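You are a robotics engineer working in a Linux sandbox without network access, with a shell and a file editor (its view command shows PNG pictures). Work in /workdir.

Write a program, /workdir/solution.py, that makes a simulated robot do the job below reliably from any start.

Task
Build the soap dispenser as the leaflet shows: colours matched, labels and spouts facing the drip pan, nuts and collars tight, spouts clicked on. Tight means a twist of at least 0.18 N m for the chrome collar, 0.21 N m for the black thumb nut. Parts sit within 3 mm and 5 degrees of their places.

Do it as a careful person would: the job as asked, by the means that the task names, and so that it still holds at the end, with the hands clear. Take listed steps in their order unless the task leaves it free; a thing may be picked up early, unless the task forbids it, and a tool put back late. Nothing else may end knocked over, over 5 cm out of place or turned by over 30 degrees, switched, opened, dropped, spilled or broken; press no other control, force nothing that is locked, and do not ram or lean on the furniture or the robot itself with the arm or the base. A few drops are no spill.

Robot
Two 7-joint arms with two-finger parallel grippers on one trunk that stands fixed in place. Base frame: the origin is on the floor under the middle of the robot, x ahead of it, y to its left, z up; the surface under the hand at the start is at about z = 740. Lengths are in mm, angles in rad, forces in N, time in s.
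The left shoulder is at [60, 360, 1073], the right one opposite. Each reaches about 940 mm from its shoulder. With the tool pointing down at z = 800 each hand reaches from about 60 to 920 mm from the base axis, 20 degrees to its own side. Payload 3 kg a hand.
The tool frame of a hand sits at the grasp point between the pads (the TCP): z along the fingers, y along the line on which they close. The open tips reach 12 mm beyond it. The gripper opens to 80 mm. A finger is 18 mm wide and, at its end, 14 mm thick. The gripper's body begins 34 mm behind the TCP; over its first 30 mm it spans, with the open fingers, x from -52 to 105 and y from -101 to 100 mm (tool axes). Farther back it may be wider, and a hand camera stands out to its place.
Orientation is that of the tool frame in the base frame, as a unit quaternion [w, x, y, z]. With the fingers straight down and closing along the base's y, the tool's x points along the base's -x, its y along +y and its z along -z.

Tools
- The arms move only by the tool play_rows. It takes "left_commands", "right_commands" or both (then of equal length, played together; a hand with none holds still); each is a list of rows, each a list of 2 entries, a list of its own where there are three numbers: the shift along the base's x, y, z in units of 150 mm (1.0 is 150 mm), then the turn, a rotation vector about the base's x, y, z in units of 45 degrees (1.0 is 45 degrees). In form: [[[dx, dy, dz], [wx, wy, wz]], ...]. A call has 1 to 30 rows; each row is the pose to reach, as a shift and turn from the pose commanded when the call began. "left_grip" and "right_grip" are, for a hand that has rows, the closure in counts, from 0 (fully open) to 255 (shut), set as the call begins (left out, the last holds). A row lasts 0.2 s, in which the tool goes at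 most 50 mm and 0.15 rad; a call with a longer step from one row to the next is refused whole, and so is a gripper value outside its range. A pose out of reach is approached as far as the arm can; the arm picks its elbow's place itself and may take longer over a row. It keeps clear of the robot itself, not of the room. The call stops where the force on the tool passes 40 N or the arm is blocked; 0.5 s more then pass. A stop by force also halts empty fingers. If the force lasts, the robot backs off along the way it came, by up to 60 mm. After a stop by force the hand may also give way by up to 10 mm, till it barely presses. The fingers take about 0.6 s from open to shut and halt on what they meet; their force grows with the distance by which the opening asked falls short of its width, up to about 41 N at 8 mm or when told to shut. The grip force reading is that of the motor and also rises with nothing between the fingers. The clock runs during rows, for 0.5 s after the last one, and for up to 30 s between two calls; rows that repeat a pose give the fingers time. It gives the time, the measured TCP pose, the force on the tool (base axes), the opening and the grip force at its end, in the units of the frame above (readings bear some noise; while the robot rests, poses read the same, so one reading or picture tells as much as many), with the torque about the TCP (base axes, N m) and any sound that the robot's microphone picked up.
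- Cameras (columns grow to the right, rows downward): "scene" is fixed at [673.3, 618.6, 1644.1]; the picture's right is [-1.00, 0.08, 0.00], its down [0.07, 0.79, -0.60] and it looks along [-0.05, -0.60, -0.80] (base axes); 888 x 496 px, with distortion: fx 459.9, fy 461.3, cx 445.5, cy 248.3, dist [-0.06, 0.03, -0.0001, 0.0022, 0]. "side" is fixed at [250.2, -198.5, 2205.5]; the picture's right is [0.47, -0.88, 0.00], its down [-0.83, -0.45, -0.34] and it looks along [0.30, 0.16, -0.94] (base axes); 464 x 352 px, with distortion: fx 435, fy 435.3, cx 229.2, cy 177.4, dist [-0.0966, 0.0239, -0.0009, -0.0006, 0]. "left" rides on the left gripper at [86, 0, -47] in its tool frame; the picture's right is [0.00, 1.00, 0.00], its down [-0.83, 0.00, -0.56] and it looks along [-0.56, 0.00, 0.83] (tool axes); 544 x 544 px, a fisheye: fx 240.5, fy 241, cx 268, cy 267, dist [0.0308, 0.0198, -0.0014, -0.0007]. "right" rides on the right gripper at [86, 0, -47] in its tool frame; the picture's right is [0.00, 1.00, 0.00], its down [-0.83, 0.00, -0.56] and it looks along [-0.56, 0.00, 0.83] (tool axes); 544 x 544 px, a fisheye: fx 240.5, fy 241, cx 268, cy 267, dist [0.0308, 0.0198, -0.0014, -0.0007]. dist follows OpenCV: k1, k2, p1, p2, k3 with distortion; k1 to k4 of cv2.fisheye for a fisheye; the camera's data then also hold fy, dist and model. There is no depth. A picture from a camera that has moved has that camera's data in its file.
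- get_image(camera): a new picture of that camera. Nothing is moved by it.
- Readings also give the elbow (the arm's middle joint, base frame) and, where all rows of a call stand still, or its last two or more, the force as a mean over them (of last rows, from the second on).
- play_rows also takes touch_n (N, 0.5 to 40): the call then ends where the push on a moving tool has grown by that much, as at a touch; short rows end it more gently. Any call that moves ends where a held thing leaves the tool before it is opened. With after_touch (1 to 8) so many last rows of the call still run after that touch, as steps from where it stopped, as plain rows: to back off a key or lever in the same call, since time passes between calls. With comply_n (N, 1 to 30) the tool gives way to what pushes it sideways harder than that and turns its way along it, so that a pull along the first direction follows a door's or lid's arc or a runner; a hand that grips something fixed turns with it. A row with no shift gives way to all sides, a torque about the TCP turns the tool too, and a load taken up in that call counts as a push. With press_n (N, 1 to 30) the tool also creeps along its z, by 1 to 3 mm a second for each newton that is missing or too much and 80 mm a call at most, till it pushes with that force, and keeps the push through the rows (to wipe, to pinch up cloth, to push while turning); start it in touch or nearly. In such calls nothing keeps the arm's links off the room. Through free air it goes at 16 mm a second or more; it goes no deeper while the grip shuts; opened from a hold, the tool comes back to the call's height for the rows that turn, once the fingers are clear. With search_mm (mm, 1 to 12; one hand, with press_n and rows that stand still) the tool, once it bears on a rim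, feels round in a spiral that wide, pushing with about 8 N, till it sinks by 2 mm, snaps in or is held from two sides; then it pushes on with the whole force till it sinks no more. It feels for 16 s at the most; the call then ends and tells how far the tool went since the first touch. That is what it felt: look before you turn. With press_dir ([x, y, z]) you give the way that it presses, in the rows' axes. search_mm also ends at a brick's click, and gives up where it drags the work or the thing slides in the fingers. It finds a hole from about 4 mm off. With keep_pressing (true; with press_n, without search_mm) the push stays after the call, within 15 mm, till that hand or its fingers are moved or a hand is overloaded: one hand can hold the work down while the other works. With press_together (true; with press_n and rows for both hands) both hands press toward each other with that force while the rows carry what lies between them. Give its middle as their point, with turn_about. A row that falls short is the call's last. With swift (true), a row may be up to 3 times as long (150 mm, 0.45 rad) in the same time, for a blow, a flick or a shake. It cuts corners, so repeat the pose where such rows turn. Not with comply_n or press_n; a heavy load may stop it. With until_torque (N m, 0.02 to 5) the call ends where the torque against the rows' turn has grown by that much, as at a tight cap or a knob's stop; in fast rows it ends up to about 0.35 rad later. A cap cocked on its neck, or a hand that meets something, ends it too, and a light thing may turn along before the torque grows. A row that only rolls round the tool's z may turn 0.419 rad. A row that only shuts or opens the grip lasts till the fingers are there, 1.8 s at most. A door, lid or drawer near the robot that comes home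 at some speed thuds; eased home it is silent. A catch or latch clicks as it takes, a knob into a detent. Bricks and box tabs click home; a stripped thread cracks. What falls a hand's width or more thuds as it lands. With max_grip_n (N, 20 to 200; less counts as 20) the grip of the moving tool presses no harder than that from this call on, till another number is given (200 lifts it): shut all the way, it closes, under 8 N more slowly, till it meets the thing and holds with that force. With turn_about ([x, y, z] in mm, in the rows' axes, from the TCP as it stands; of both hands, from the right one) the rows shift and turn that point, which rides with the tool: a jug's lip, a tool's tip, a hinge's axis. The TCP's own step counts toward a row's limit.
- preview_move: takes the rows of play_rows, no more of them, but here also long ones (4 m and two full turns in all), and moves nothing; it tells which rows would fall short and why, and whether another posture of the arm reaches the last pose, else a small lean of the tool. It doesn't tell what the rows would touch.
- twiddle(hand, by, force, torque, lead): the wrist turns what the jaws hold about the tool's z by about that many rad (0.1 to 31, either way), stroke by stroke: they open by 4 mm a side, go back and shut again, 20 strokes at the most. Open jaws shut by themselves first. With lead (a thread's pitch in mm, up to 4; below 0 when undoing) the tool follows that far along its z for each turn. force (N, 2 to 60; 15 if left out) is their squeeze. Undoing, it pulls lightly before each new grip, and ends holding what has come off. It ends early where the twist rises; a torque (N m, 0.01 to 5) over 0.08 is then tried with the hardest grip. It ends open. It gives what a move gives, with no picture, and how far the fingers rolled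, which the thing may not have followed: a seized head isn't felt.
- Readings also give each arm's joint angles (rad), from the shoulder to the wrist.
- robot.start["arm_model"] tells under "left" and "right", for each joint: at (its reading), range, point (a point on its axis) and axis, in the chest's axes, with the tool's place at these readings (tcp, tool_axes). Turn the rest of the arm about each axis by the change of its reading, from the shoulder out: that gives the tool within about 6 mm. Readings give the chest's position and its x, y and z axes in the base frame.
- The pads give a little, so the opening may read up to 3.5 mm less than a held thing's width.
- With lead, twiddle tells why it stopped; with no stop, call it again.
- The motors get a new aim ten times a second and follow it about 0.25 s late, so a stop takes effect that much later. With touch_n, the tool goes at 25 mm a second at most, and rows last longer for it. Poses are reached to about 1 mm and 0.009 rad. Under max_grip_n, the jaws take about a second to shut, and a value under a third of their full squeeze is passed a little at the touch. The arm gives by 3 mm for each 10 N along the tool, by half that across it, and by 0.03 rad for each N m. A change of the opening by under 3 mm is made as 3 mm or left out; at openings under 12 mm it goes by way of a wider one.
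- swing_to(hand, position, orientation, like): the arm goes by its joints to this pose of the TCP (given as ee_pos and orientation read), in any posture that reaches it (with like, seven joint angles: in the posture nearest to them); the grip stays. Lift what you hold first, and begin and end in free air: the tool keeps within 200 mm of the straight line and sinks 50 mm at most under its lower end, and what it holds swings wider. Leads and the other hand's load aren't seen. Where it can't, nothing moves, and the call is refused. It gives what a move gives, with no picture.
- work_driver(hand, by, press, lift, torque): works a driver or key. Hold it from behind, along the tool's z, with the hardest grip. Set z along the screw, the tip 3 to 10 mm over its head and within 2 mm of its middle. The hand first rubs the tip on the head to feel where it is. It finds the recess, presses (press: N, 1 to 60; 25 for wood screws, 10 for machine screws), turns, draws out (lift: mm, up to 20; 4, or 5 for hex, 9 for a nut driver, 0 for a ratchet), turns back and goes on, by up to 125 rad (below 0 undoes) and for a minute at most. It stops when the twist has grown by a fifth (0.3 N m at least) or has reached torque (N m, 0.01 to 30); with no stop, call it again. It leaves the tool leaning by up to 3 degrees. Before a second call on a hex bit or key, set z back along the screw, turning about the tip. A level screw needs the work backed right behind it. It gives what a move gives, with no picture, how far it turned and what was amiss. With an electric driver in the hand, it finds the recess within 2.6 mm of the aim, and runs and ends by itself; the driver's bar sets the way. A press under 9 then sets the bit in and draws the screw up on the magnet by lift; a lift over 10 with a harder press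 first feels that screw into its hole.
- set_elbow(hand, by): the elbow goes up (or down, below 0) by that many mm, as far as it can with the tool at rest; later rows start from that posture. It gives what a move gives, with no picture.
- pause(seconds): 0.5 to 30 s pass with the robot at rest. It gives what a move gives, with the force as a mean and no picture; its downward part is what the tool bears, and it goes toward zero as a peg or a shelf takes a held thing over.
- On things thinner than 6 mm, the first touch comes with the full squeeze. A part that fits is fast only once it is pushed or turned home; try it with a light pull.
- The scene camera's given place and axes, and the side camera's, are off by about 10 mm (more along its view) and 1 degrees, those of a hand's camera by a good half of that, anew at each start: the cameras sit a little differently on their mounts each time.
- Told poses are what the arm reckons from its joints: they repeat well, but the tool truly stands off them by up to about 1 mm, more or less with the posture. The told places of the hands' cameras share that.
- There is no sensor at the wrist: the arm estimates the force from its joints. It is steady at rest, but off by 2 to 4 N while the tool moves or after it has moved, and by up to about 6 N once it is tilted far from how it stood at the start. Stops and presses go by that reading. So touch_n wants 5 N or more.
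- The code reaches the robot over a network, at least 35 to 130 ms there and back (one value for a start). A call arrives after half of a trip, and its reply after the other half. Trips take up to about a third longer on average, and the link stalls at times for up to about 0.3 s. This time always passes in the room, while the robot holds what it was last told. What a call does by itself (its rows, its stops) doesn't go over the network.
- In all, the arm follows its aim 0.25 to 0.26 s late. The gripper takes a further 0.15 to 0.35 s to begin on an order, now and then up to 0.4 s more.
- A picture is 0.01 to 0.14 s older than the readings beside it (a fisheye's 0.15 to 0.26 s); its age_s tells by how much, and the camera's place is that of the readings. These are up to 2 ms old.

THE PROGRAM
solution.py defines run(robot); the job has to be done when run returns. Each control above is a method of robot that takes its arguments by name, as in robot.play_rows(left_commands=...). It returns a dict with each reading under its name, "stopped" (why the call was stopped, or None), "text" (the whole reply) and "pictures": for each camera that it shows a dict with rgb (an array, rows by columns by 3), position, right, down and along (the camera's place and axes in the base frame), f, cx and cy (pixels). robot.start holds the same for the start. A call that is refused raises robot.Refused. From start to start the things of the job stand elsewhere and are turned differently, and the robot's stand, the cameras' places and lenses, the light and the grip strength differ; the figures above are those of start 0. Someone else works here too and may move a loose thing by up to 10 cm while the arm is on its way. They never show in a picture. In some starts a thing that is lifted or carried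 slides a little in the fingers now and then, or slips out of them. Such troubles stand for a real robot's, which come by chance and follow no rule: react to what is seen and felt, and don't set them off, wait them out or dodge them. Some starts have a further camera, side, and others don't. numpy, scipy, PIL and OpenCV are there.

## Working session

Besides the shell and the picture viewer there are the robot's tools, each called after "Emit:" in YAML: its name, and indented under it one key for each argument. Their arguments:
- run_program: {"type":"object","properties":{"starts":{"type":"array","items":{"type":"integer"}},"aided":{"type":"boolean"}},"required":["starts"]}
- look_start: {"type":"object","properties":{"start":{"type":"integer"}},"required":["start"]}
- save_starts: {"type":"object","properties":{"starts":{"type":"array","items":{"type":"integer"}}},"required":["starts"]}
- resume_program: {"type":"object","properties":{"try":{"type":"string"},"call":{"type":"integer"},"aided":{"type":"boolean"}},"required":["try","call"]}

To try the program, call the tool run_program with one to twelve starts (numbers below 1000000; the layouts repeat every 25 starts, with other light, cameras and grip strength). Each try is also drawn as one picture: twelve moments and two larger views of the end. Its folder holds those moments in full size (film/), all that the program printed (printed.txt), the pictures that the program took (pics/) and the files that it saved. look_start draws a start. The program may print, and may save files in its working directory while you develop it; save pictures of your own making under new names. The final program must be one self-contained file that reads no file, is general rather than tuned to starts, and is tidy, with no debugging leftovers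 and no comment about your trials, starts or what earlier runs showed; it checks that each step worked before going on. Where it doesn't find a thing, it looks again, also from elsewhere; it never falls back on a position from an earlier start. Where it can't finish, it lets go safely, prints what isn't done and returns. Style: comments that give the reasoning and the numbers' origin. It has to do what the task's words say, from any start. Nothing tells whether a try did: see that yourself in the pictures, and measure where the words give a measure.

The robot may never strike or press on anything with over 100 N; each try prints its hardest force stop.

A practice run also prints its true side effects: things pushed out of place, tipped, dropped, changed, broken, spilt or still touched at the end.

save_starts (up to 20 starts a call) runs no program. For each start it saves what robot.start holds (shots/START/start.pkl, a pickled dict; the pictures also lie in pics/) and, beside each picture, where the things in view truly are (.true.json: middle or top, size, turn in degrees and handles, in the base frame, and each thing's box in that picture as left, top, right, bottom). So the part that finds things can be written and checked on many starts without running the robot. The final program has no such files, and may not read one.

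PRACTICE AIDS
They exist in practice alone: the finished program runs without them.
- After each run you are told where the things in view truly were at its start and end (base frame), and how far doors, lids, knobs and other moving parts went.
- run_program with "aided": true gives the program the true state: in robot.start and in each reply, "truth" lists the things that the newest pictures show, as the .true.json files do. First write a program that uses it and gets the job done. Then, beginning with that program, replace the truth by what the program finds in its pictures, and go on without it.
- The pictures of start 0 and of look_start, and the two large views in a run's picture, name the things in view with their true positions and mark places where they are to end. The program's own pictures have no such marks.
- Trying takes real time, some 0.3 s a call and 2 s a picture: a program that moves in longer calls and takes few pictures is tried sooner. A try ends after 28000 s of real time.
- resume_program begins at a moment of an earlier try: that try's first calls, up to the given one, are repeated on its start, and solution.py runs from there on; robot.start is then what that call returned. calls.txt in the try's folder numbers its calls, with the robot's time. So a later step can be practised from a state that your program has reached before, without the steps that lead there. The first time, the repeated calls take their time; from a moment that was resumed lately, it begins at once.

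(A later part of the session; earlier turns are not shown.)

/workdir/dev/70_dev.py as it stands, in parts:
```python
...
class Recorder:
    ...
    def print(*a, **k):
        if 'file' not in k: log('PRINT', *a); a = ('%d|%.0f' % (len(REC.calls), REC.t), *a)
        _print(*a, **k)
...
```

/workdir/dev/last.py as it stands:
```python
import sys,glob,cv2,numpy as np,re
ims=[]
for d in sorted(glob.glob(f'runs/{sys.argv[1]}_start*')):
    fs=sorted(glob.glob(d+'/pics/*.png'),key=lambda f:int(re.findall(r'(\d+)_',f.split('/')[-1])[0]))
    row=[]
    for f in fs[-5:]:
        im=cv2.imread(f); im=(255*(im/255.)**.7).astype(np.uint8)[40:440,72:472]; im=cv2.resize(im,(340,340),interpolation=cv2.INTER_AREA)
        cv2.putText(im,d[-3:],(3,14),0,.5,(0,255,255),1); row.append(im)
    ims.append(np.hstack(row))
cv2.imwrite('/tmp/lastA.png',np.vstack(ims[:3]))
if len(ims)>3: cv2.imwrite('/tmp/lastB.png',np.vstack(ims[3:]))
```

View /tmp/lastA.png

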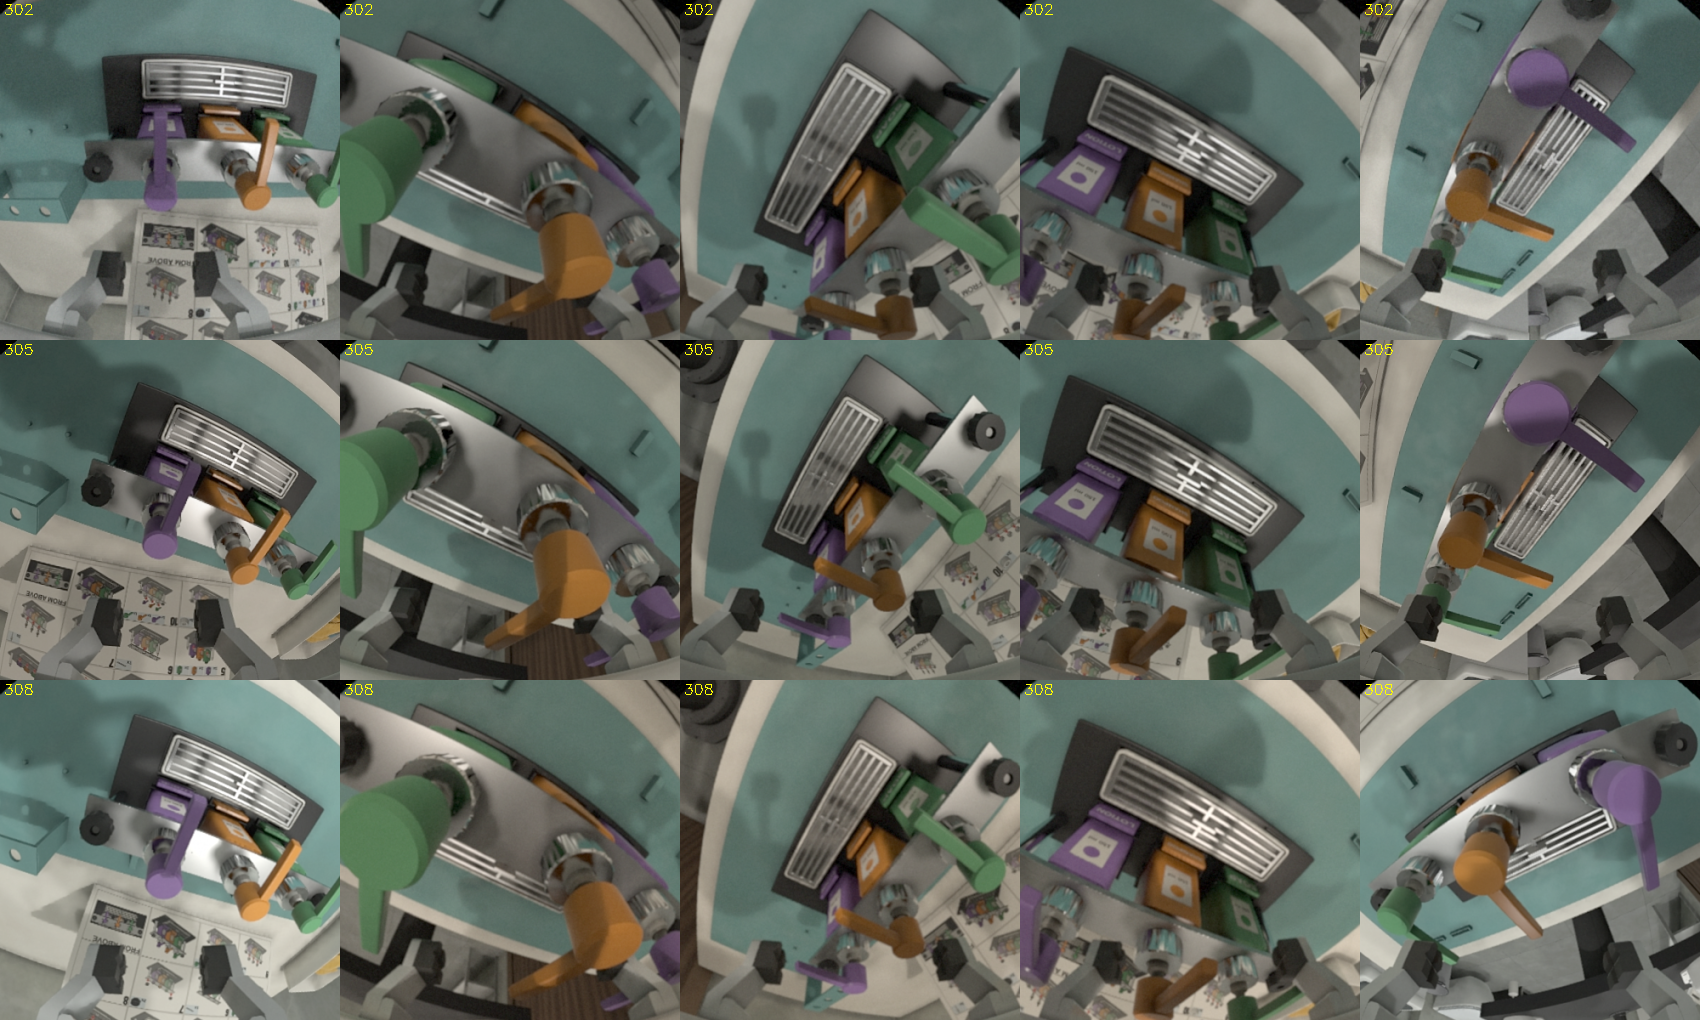

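View /tmp/lastB.png

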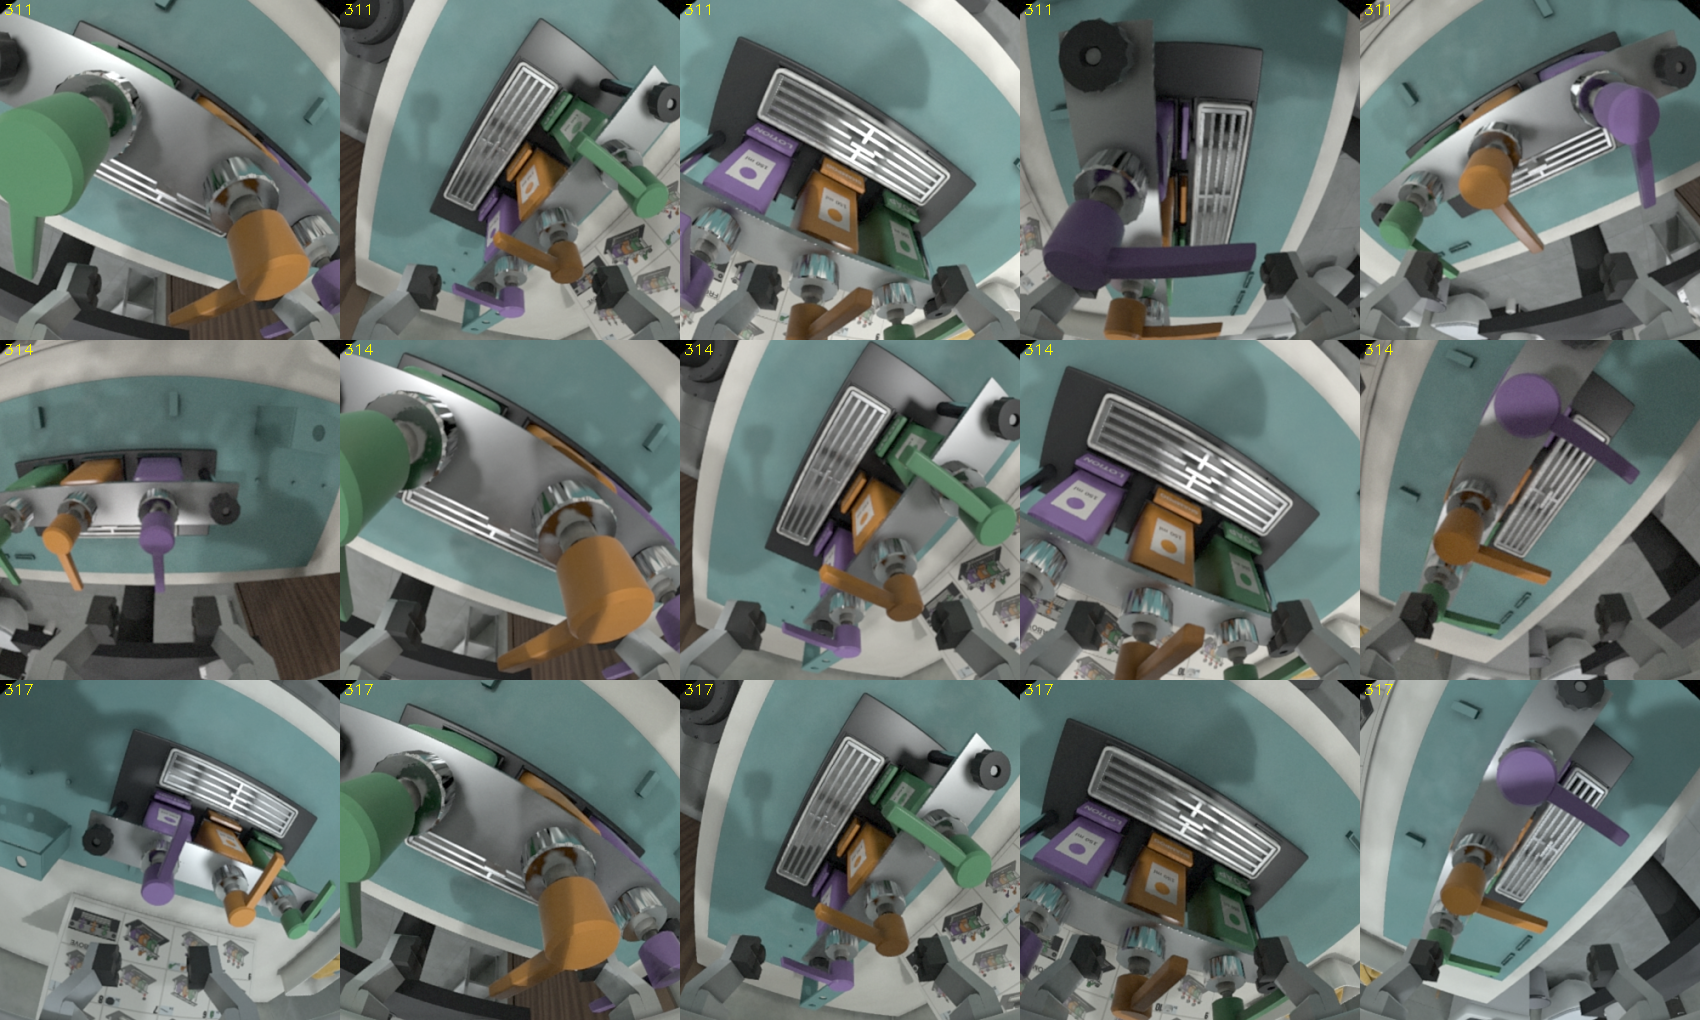

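Emit:
run_program:
  starts: [319,320,312,323,304,310]

```text
start 319: the program ran to its end; ended at 1412 s after 747 calls; force stops 0; side effects: none; picture: runs/030_start319/film.png
truly, at the start (base frame, mm): white drip pan middle [623.0, -160.0, 755.0], turned -90.0 degrees; steel grid middle [613.0, -374.0, 758.0], turned 67.0 degrees; green flask middle [698.0, 165.0, 803.0], turned 39.0 degrees; green name tile middle [628.0, 185.0, 762.0], turned -90.0 degrees; white pump middle [858.0, -390.0, 812.0], turned -90.0 degrees; orange flask middle [697.0, 73.0, 803.0], turned 98.0 degrees; orange name tile middle [628.0, 45.0, 762.0], turned -90.0 degrees; white pump middle [858.0, -445.0, 812.0], turned -90.0 degrees; purple flask middle [802.0, 38.0, 803.0], turned -33.0 degrees; purple name tile middle [628.0, 115.0, 762.0], turned -90.0 degrees; white pump middle [858.0, -500.0, 812.0], turned -90.0 degrees; steel locking bar middle [871.0, -160.0, 762.0], turned -90.0 degrees; chrome collar middle [619.0, 255.0, 749.0], turned 153.0 degrees; green spout middle [782.0, -533.0, 759.0], turned -126.0 degrees; chrome collar middle [830.0, 183.0, 757.0], turned 44.0 degrees; orange spout middle [714.0, -356.0, 759.0], turned -132.0 degrees
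truly, at the end (base frame, mm): white drip pan middle [715.0, -161.0, 767.0], turned -90.0 degrees; steel grid middle [716.0, -161.0, 774.0], turned 90.0 degrees; green flask middle [784.0, -89.0, 815.0], turned -91.0 degrees; green name tile middle [750.0, -89.0, 774.0], turned -90.0 degrees; white pump middle [785.0, -89.0, 841.0], turned -68.0 degrees; orange flask middle [784.0, -161.0, 815.0], turned -91.0 degrees; orange name tile middle [750.0, -160.0, 774.0], turned -90.0 degrees; white pump middle [784.0, -161.0, 841.0], turned -74.0 degrees; purple flask middle [784.0, -233.0, 815.0], turned -91.0 degrees; purple name tile middle [749.0, -232.0, 774.0], turned -90.0 degrees; white pump middle [783.0, -233.0, 841.0], turned -67.0 degrees; steel locking bar middle [784.0, -161.0, 853.0], turned -90.0 degrees; chrome collar middle [784.0, -89.0, 868.0], turned 76.0 degrees; green spout middle [761.0, -89.0, 903.0], turned -89.0 degrees; chrome collar middle [784.0, -161.0, 868.0], turned -67.0 degrees; orange spout middle [761.0, -161.0, 903.0], turned -90.0 degrees
The dispenser is built.

start 320: the program ran to its end; ended at 1388 s after 721 calls; force stops 0; side effects: none; picture: runs/030_start320/film.png
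truly, at the start (base frame, mm): white drip pan middle [623.0, 40.0, 755.0], turned -90.0 degrees; steel grid middle [628.0, -220.0, 758.0], turned -90.0 degrees; green flask middle [853.0, 320.0, 803.0], turned -90.0 degrees; green name tile middle [628.0, 385.0, 762.0], turned -90.0 degrees; white pump middle [858.0, -190.0, 812.0], turned -90.0 degrees; orange flask middle [880.0, 387.0, 803.0], turned 110.0 degrees; orange name tile middle [628.0, 245.0, 762.0], turned -90.0 degrees; white pump middle [858.0, -245.0, 812.0], turned -90.0 degrees; purple flask middle [853.0, 245.0, 803.0], turned -90.0 degrees; purple name tile middle [628.0, 315.0, 762.0], turned -90.0 degrees; white pump middle [858.0, -300.0, 812.0], turned -90.0 degrees; steel locking bar middle [871.0, 40.0, 762.0], turned -90.0 degrees; chrome collar middle [778.0, 302.0, 757.0], turned -16.0 degrees; green spout middle [676.0, -371.0, 751.0], turned 168.0 degrees; chrome collar middle [708.0, 406.0, 757.0], turned -30.0 degrees; orange spout middle [752.0, -169.0, 759.0], turned 70.0 degrees
truly, at the end (base frame, mm): white drip pan middle [713.0, 41.0, 767.0], turned -90.0 degrees; steel grid middle [713.0, 41.0, 774.0], turned -90.0 degrees; green flask middle [782.0, 112.0, 815.0], turned -91.0 degrees; green name tile middle [747.0, 112.0, 774.0], turned -89.0 degrees; white pump middle [782.0, 112.0, 841.0], turned -67.0 degrees; orange flask middle [782.0, 40.0, 815.0], turned -91.0 degrees; orange name tile middle [747.0, 41.0, 774.0], turned -90.0 degrees; white pump middle [782.0, 40.0, 841.0], turned -70.0 degrees; purple flask middle [782.0, -32.0, 815.0], turned -91.0 degrees; purple name tile middle [747.0, -31.0, 774.0], turned -90.0 degrees; white pump middle [781.0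, -32.0, 841.0], turned -63.0 degrees; steel locking bar middle [781.0, 40.0, 853.0], turned -90.0 degrees; chrome collar middle [782.0, 40.0, 868.0], turned -54.0 degrees; green spout middle [759.0, 112.0, 903.0], turned -90.0 degrees; chrome collar middle [782.0, 112.0, 868.0], turned -60.0 degrees; orange spout middle [759.0, 40.0, 903.0], turned -91.0 degrees
bar: it slipped out of the fingers
The dispenser is built.

start 312: the program ran to its end; ended at 1652 s after 827 calls; force stops 0; side effects: none; picture: runs/030_start312/film.png
truly, at the start (base frame, mm): white drip pan middle [602.0, -149.0, 755.0], turned -93.0 degrees; steel grid middle [855.0, -511.0, 756.0], turned 175.0 degrees; green flask middle [853.0, 170.0, 803.0], turned -90.0 degrees; green name tile middle [628.0, 235.0, 762.0], turned -90.0 degrees; white pump middle [858.0, -340.0, 812.0], turned -90.0 degrees; orange flask middle [853.0, 245.0, 803.0], turned -90.0 degrees; orange name tile middle [628.0, 95.0, 762.0], turned -90.0 degrees; white pump middle [858.0, -395.0, 812.0], turned -90.0 degrees; purple flask middle [944.0, 180.0, 799.0], turned 59.0 degrees; purple name tile middle [628.0, 165.0, 762.0], turned -90.0 degrees; white pump middle [858.0, -450.0, 812.0], turned -90.0 degrees; steel locking bar middle [871.0, -110.0, 762.0], turned -90.0 degrees; chrome collar middle [762.0, 204.0, 757.0], turned 62.0 degrees; green spout middle [718.0, -494.0, 759.0], turned -19.0 degrees; chrome collar middle [702.0, 253.0, 757.0], turned -89.0 degrees; orange spout middle [651.0, -328.0, 759.0], turned -115.0 degrees
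truly, at the end (base frame, mm): white drip pan middle [714.0, -111.0, 767.0], turned -90.0 degrees; steel grid middle [715.0, -112.0, 774.0], turned -90.0 degrees; green flask middle [784.0, -39.0, 815.0], turned -91.0 degrees; green name tile middle [749.0, -39.0, 774.0], turned -90.0 degrees; white pump middle [784.0, -40.0, 841.0], turned -68.0 degrees; orange flask middle [784.0, -111.0, 815.0], turned -91.0 degrees; orange name tile middle [750.0, -111.0, 774.0], turned -90.0 degrees; white pump middle [783.0, -111.0, 841.0], turned -70.0 degrees; purple flask middle [783.0, -183.0, 815.0], turned -92.0 degrees; purple name tile middle [749.0, -183.0, 774.0], turned -90.0 degrees; white pump middle [783.0, -183.0, 841.0], turned -64.0 degrees; steel locking bar middle [784.0, -112.0, 853.0], turned 90.0 degrees; chrome collar middle [783.0, -183.0, 868.0], turned 13.0 degrees; green spout middle [761.0, -39.0, 903.0], turned -91.0 degrees; chrome collar middle [784.0, -111.0, 868.0], turned -112.0 degrees; orange spout middle [761.0, -111.0, 903.0], turned -90.0 degrees
The dispenser is built.

start 323: the program ran to its end; ended at 1866 s after 990 calls; force stops 0; side effects: none; picture: runs/030_start323/film.png
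truly, at the start (base frame, mm): white drip pan middle [623.0, -60.0, 755.0], turned -90.0 degrees; steel grid middle [606.0, -421.0, 758.0], turned -107.0 degrees; green flask middle [853.0, 220.0, 803.0], turned -90.0 degrees; green name tile middle [628.0, 285.0, 762.0], turned -90.0 degrees; white pump middle [858.0, -290.0, 812.0], turned -90.0 degrees; orange flask middle [885.0, 316.0, 803.0], turned -113.0 degrees; orange name tile middle [628.0, 145.0, 762.0], turned -90.0 degrees; white pump middle [858.0, -345.0, 812.0], turned -90.0 degrees; purple flask middle [958.0, 236.0, 795.0], turned 14.0 degrees; purple name tile middle [628.0, 215.0, 762.0], turned -90.0 degrees; white pump middle [858.0, -400.0, 812.0], turned -90.0 degrees; steel locking bar middle [871.0, -60.0, 762.0], turned -90.0 degrees; chrome collar middle [773.0, 150.0, 757.0], turned -90.0 degrees; green spout middle [719.0, -454.0, 759.0], turned 6.0 degrees; chrome collar middle [671.0, 299.0, 757.0], turned -117.0 degrees; orange spout middle [708.0, -257.0, 759.0], turned -151.0 degrees
truly, at the end (base frame, mm): white drip pan middle [716.0, -61.0, 767.0], turned -91.0 degrees; steel grid middle [717.0, -61.0, 774.0], turned -91.0 degrees; green flask middle [787.0, 10.0, 815.0], turned -92.0 degrees; green name tile middle [753.0, 11.0, 774.0], turned -91.0 degrees; white pump middle [787.0, 10.0, 841.0], turned -71.0 degrees; orange flask middle [786.0, -61.0, 815.0], turned -92.0 degrees; orange name tile middle [751.0, -61.0, 774.0], turned -92.0 degrees; white pump middle [786.0, -61.0, 841.0], turned -71.0 degrees; purple flask middle [784.0, -133.0, 815.0], turned -92.0 degrees; purple name tile middle [750.0, -133.0, 774.0], turned -91.0 degrees; white pump middle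 [785.0, -134.0, 841.0], turned 77.0 degrees; steel locking bar middle [786.0, -62.0, 853.0], turned 89.0 degrees; chrome collar middle [784.0, -133.0, 868.0], turned -130.0 degrees; green spout middle [764.0, 11.0, 903.0], turned -92.0 degrees; chrome collar middle [787.0, 10.0, 868.0], turned -155.0 degrees; orange spout middle [763.0, -60.0, 903.0], turned -93.0 degrees
purple tile: it does not go in
bar: it slipped out of the fingers
pump: it slipped out of the fingers
The dispenser is built.

start 304: the program ran to its end; ended at 1463 s after 750 calls; force stops 0; side effects: none; picture: runs/030_start304/film.png
truly, at the start (base frame, mm): white drip pan middle [623.0, -60.0, 755.0], turned -90.0 degrees; steel grid middle [628.0, -320.0, 758.0], turned -90.0 degrees; green flask middle [861.0, 160.0, 803.0], turned -92.0 degrees; green name tile middle [628.0, 285.0, 762.0], turned -90.0 degrees; white pump middle [858.0, -290.0, 812.0], turned -90.0 degrees; orange flask middle [807.0, 287.0, 803.0], turned -98.0 degrees; orange name tile middle [628.0, 145.0, 762.0], turned -90.0 degrees; white pump middle [858.0, -345.0, 812.0], turned -90.0 degrees; purple flask middle [932.0, 233.0, 800.0], turned -134.0 degrees; purple name tile middle [628.0, 215.0, 762.0], turned -90.0 degrees; white pump middle [858.0, -400.0, 812.0], turned -90.0 degrees; steel locking bar middle [871.0, -60.0, 762.0], turned -90.0 degrees; chrome collar middle [724.0, 179.0, 757.0], turned 170.0 degrees; green spout middle [844.0, -545.0, 751.0], turned 66.0 degrees; chrome collar middle [798.0, 156.0, 757.0], turned 50.0 degrees; orange spout middle [787.0, -271.0, 759.0], turned -49.0 degrees
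truly, at the end (base frame, mm): white drip pan middle [714.0, -60.0, 767.0], turned -90.0 degrees; steel grid middle [714.0, -60.0, 774.0], turned -90.0 degrees; green flask middle [784.0, 11.0, 815.0], turned -92.0 degrees; green name tile middle [750.0, 11.0, 774.0], turned -90.0 degrees; white pump middle [784.0, 11.0, 841.0], turned -59.0 degrees; orange flask middle [784.0, -61.0, 815.0], turned -92.0 degrees; orange name tile middle [749.0, -61.0, 774.0], turned -90.0 degrees; white pump middle [784.0, -60.0, 841.0], turned -54.0 degrees; purple flask middle [783.0, -133.0, 815.0], turned -91.0 degrees; purple name tile middle [748.0, -132.0, 774.0], turned -90.0 degrees; white pump middle [783.0, -133.0, 841.0], turned -79.0 degrees; steel locking bar middle [784.0, -61.0, 853.0], turned 90.0 degrees; chrome collar middle [784.0, -61.0, 868.0], turned 140.0 degrees; green spout middle [761.0, 11.0, 903.0], turned -90.0 degrees; chrome collar middle [783.0, -133.0, 868.0], turned 48.0 degrees; orange spout middle [761.0, -61.0, 903.0], turned -89.0 degrees
The dispenser is built.

start 310: the program ran to its end; ended at 1832 s after 949 calls; force stops 0; side effects: none; picture: runs/030_start310/film.png
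truly, at the start (base frame, mm): white drip pan middle [623.0, -10.0, 755.0], turned -90.0 degrees; steel grid middle [629.0, -351.0, 758.0], turned 75.0 degrees; green flask middle [690.0, 231.0, 803.0], turned -108.0 degrees; green name tile middle [628.0, 335.0, 762.0], turned -90.0 degrees; white pump middle [858.0, -240.0, 812.0], turned -90.0 degrees; orange flask middle [884.0, 340.0, 803.0], turned -174.0 degrees; orange name tile middle [628.0, 195.0, 762.0], turned -90.0 degrees; white pump middle [858.0, -295.0, 812.0], turned -90.0 degrees; purple flask middle [872.0, 186.0, 803.0], turned -144.0 degrees; purple name tile middle [628.0, 265.0, 762.0], turned -90.0 degrees; white pump middle [858.0, -350.0, 812.0], turned -90.0 degrees; steel locking bar middle [871.0, -10.0, 762.0], turned -90.0 degrees; chrome collar middle [578.0, 239.0, 754.0], turned 143.0 degrees; green spout middle [861.0, -426.0, 751.0], turned 21.0 degrees; chrome collar middle [819.0, 265.0, 757.0], turned -145.0 degrees; orange spout middle [790.0, -218.0, 759.0], turned -177.0 degrees
truly, at the end (base frame, mm): white drip pan middle [717.0, -9.0, 767.0], turned -91.0 degrees; steel grid middle [718.0, -8.0, 774.0], turned 89.0 degrees; green flask middle [786.0, 61.0, 815.0], turned -91.0 degrees; green name tile middle [751.0, 62.0, 774.0], turned -91.0 degrees; white pump middle [787.0, 61.0, 841.0], turned -71.0 degrees; orange flask middle [785.0, -11.0, 815.0], turned -91.0 degrees; orange name tile middle [751.0, -10.0, 774.0], turned -91.0 degrees; white pump middle [785.0, -11.0, 841.0], turned -75.0 degrees; purple flask middle [785.0, -83.0, 815.0], turned -92.0 degrees; purple name tile middle [750.0, -83.0, 774.0], turned -90.0 degrees; white pump middle [784.0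, -83.0, 841.0], turned -70.0 degrees; steel locking bar middle [786.0, -10.0, 853.0], turned 89.0 degrees; chrome collar middle [785.0, -83.0, 868.0], turned 86.0 degrees; green spout middle [763.0, 61.0, 903.0], turned -91.0 degrees; chrome collar middle [785.0, -11.0, 868.0], turned 179.0 degrees; orange spout middle [762.0, -11.0, 903.0], turned -89.0 degrees
bar: it slipped out of the fingers
bar: the jaws shut to 0.0 mm, not 40.66414792884427
bar: the jaws shut to 0.0 mm, not 20.009699434336596
bar: it slipped out of the fingers
The dispenser is built.
```

```bash
cd /workdir && python dev/last.py 030 && md5sum solution.py runs/030_start310/solution.py runs/029_start302/solution.py
```

```text
b9386c8813cacd0fe920c5b9702e25b3  solution.py
b9386c8813cacd0fe920c5b9702e25b3  runs/030_start310/solution.py
b9386c8813cacd0fe920c5b9702e25b3  runs/029_start302/solution.py
```

View /tmp/lastA.png

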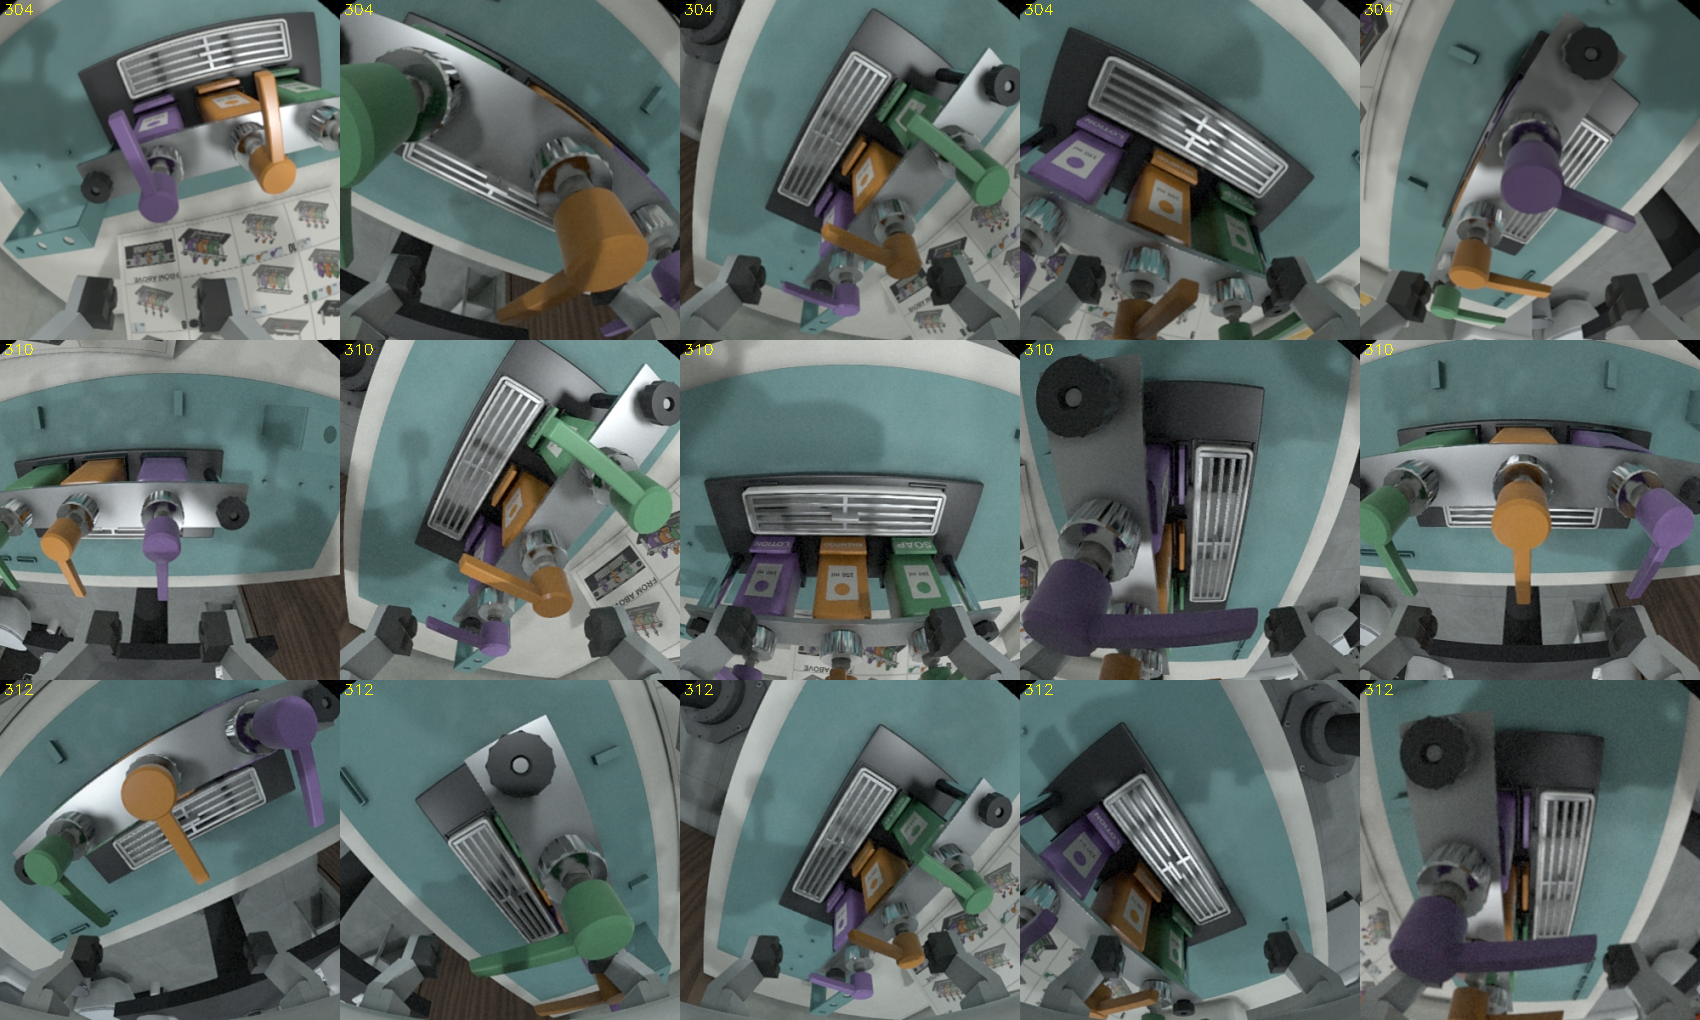

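View /tmp/lastB.png

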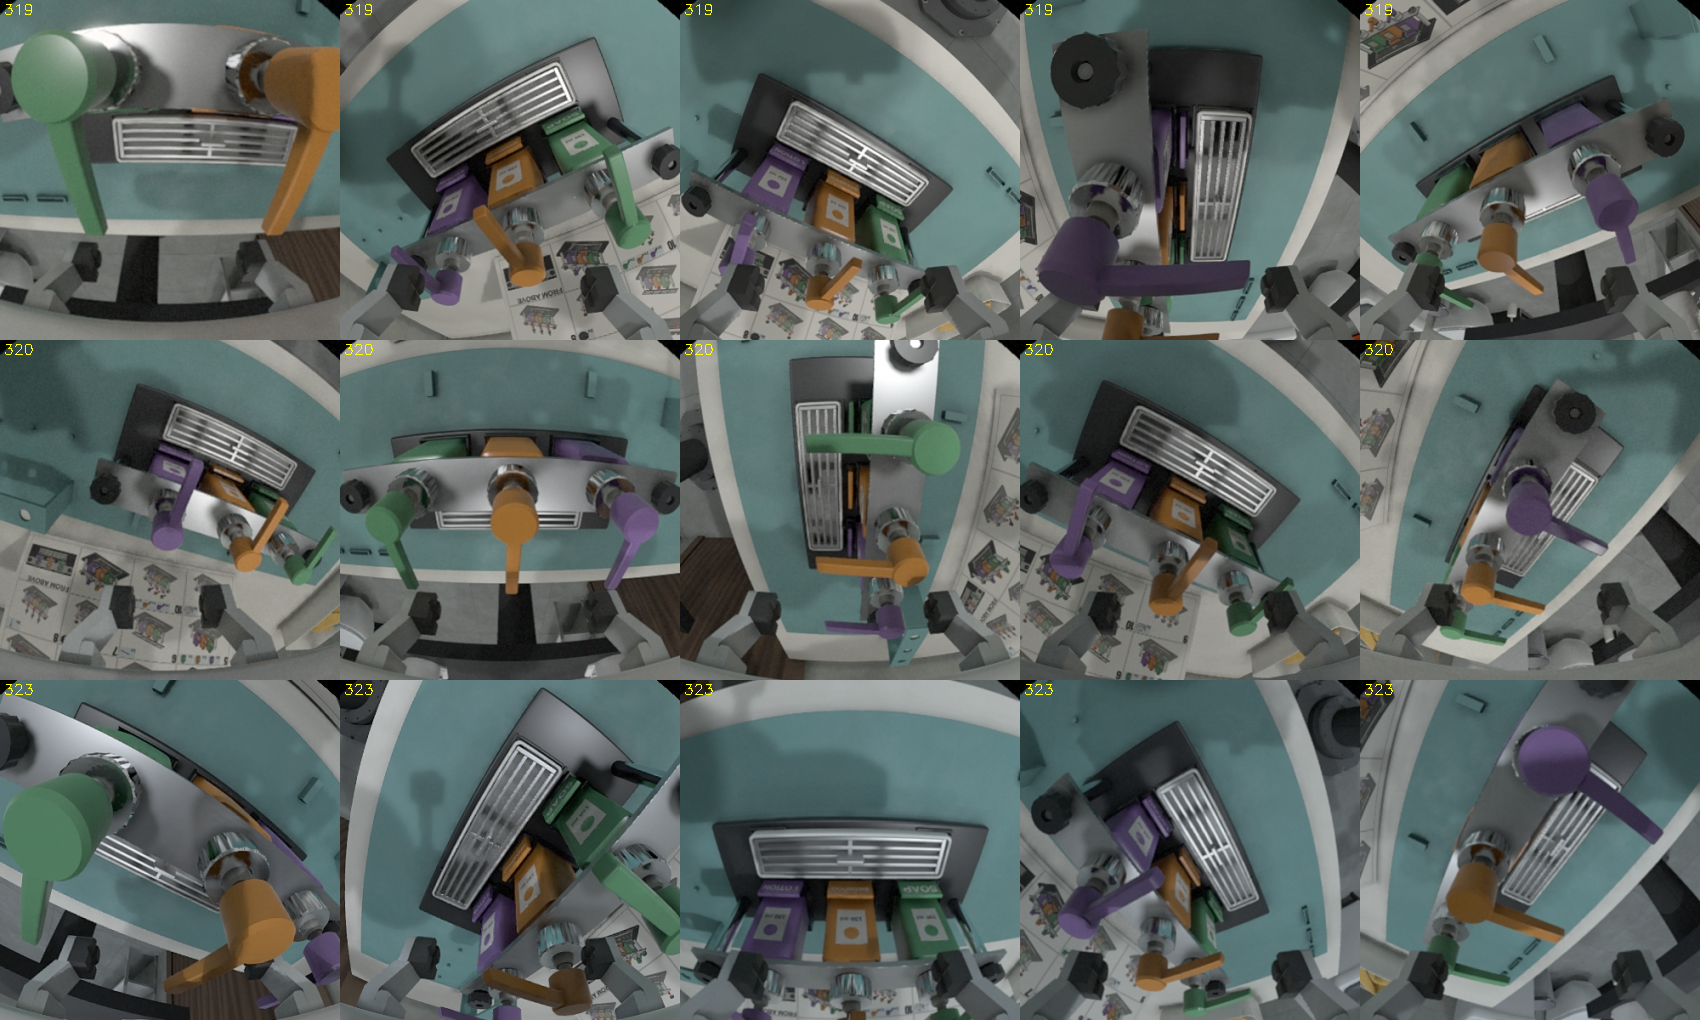

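View /workdir/runs/030_start310/film.png

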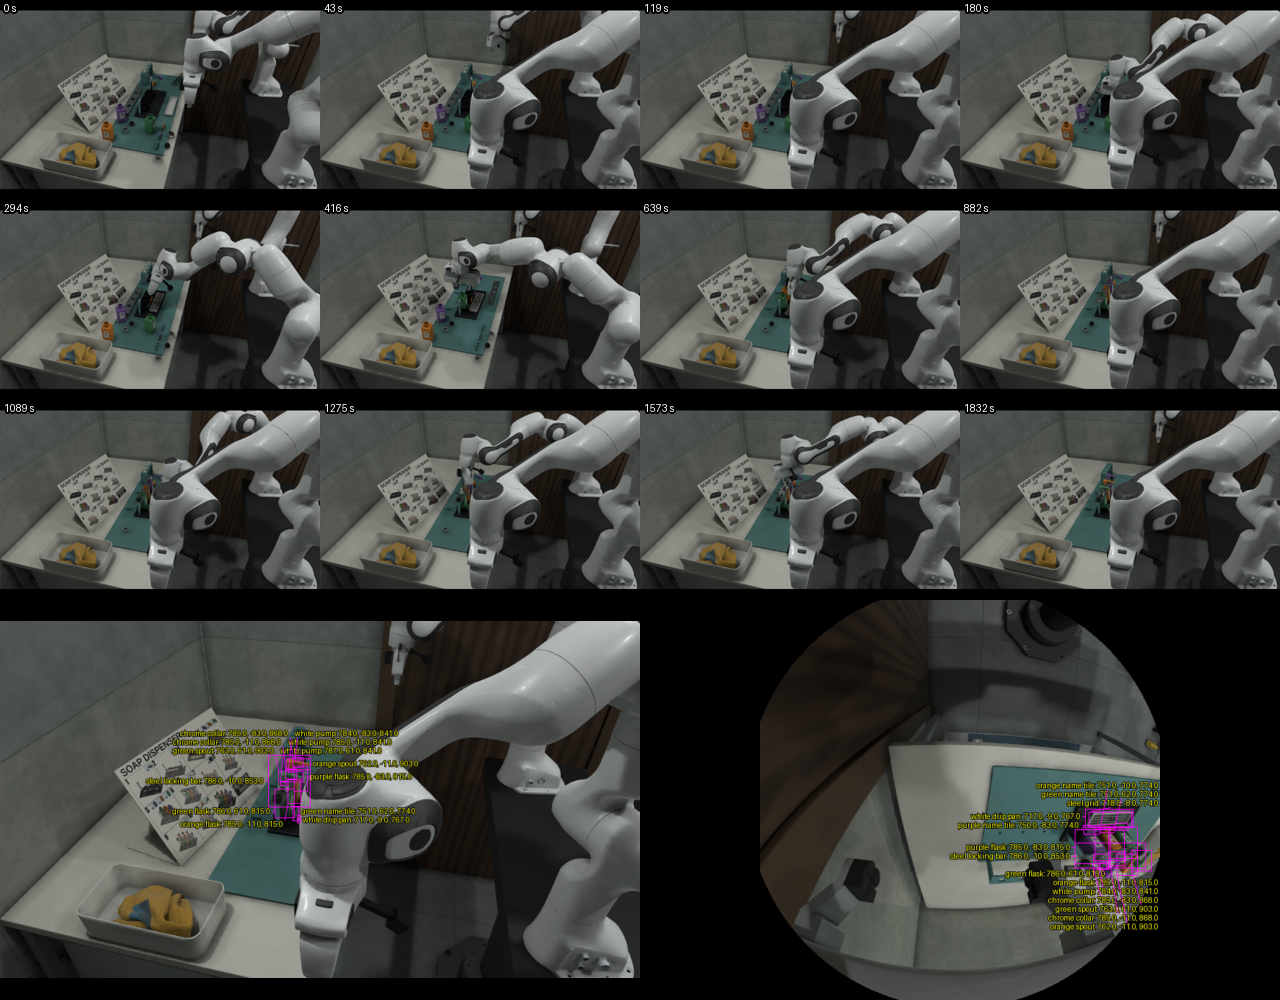

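```bash
cd /workdir && ls runs/030_start310/pics | head -4; ls runs/030_start310/pics | wc -l; python - <<'EOF'
import glob,re,cv2,numpy as np
d='runs/030_start310'
calls=[l.split() for l in open(d+'/calls.txt') if l[0].isdigit()]
times=[float(c[1]) for c in calls if c[3]=='get_image']
fs=sorted(glob.glob(d+'/pics/*.png'),key=lambda f:int(re.findall(r'(\d+)_',f.split('/')[-1])[0]))
fs=fs[-len(times):]
sel=[(t,f) for t,f in zip(times,fs) if 330<t<860]
print(len(fs),len(times),len(sel))
ims=[]
for t,f in sel[:80]:
    im=cv2.imread(f); im=(255*(im/255.)**.7).astype(np.uint8)[30:450,62:482]; im=cv2.resize(im,(180,180),interpolation=cv2.INTER_AREA)
    cv2.putText(im,'%d'%t,(3,14),0,.5,(0,255,255),1); ims.append(im)
while len(ims)%10: ims.append(np.zeros_like(ims[0]))
cv2.imwrite('/tmp/bar310.png',np.vstack([np.hstack(ims[k:k+10]) for k in range(0,len(ims),10)]))
EOF
```

```text
000_left.json
000_left.png
000_right.json
000_right.png
402
197 197 71
```

View /tmp/bar310.png

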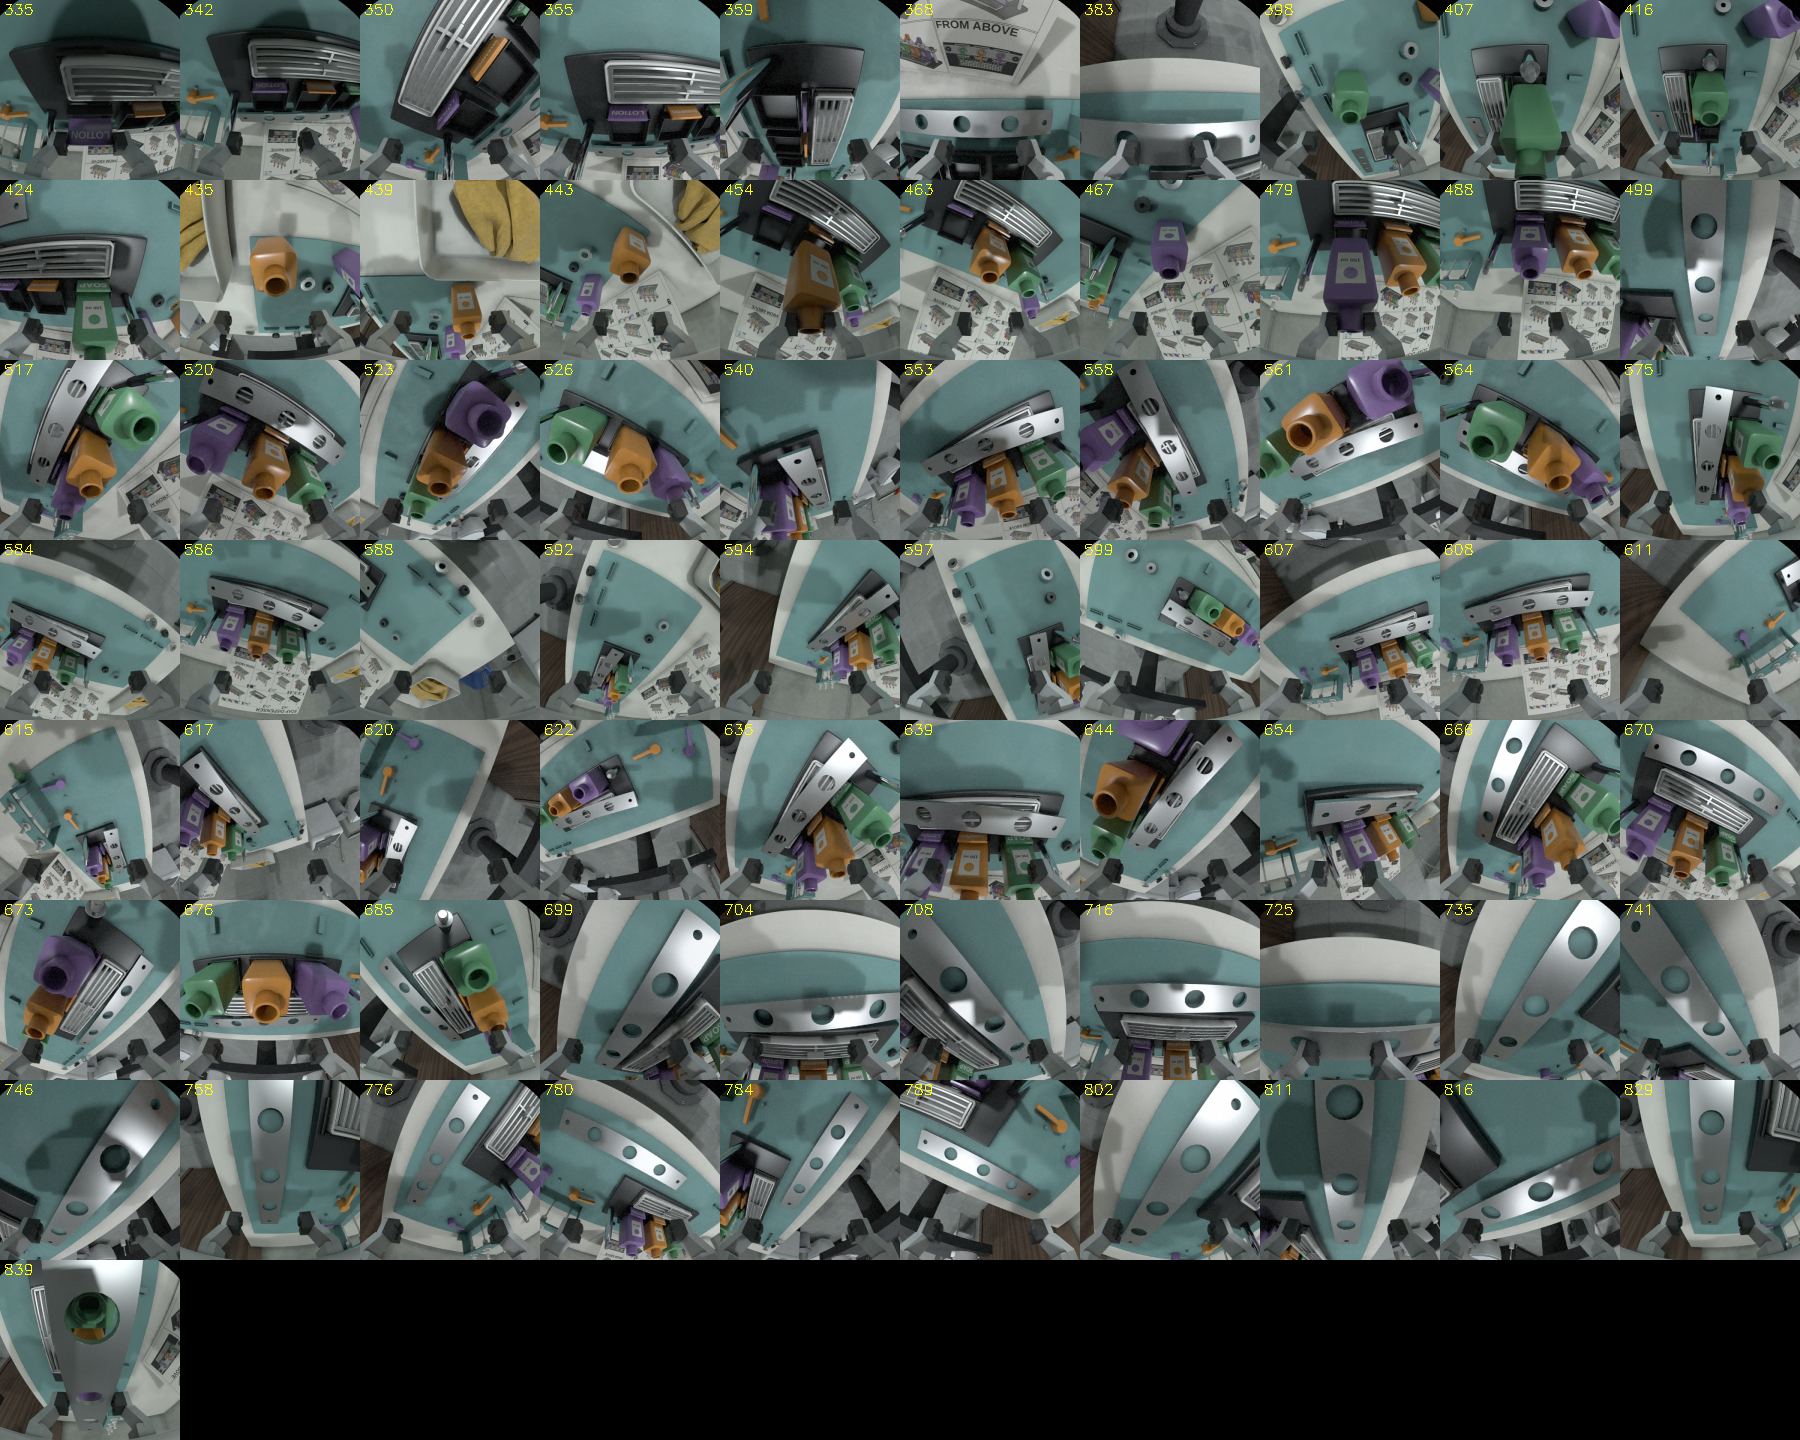

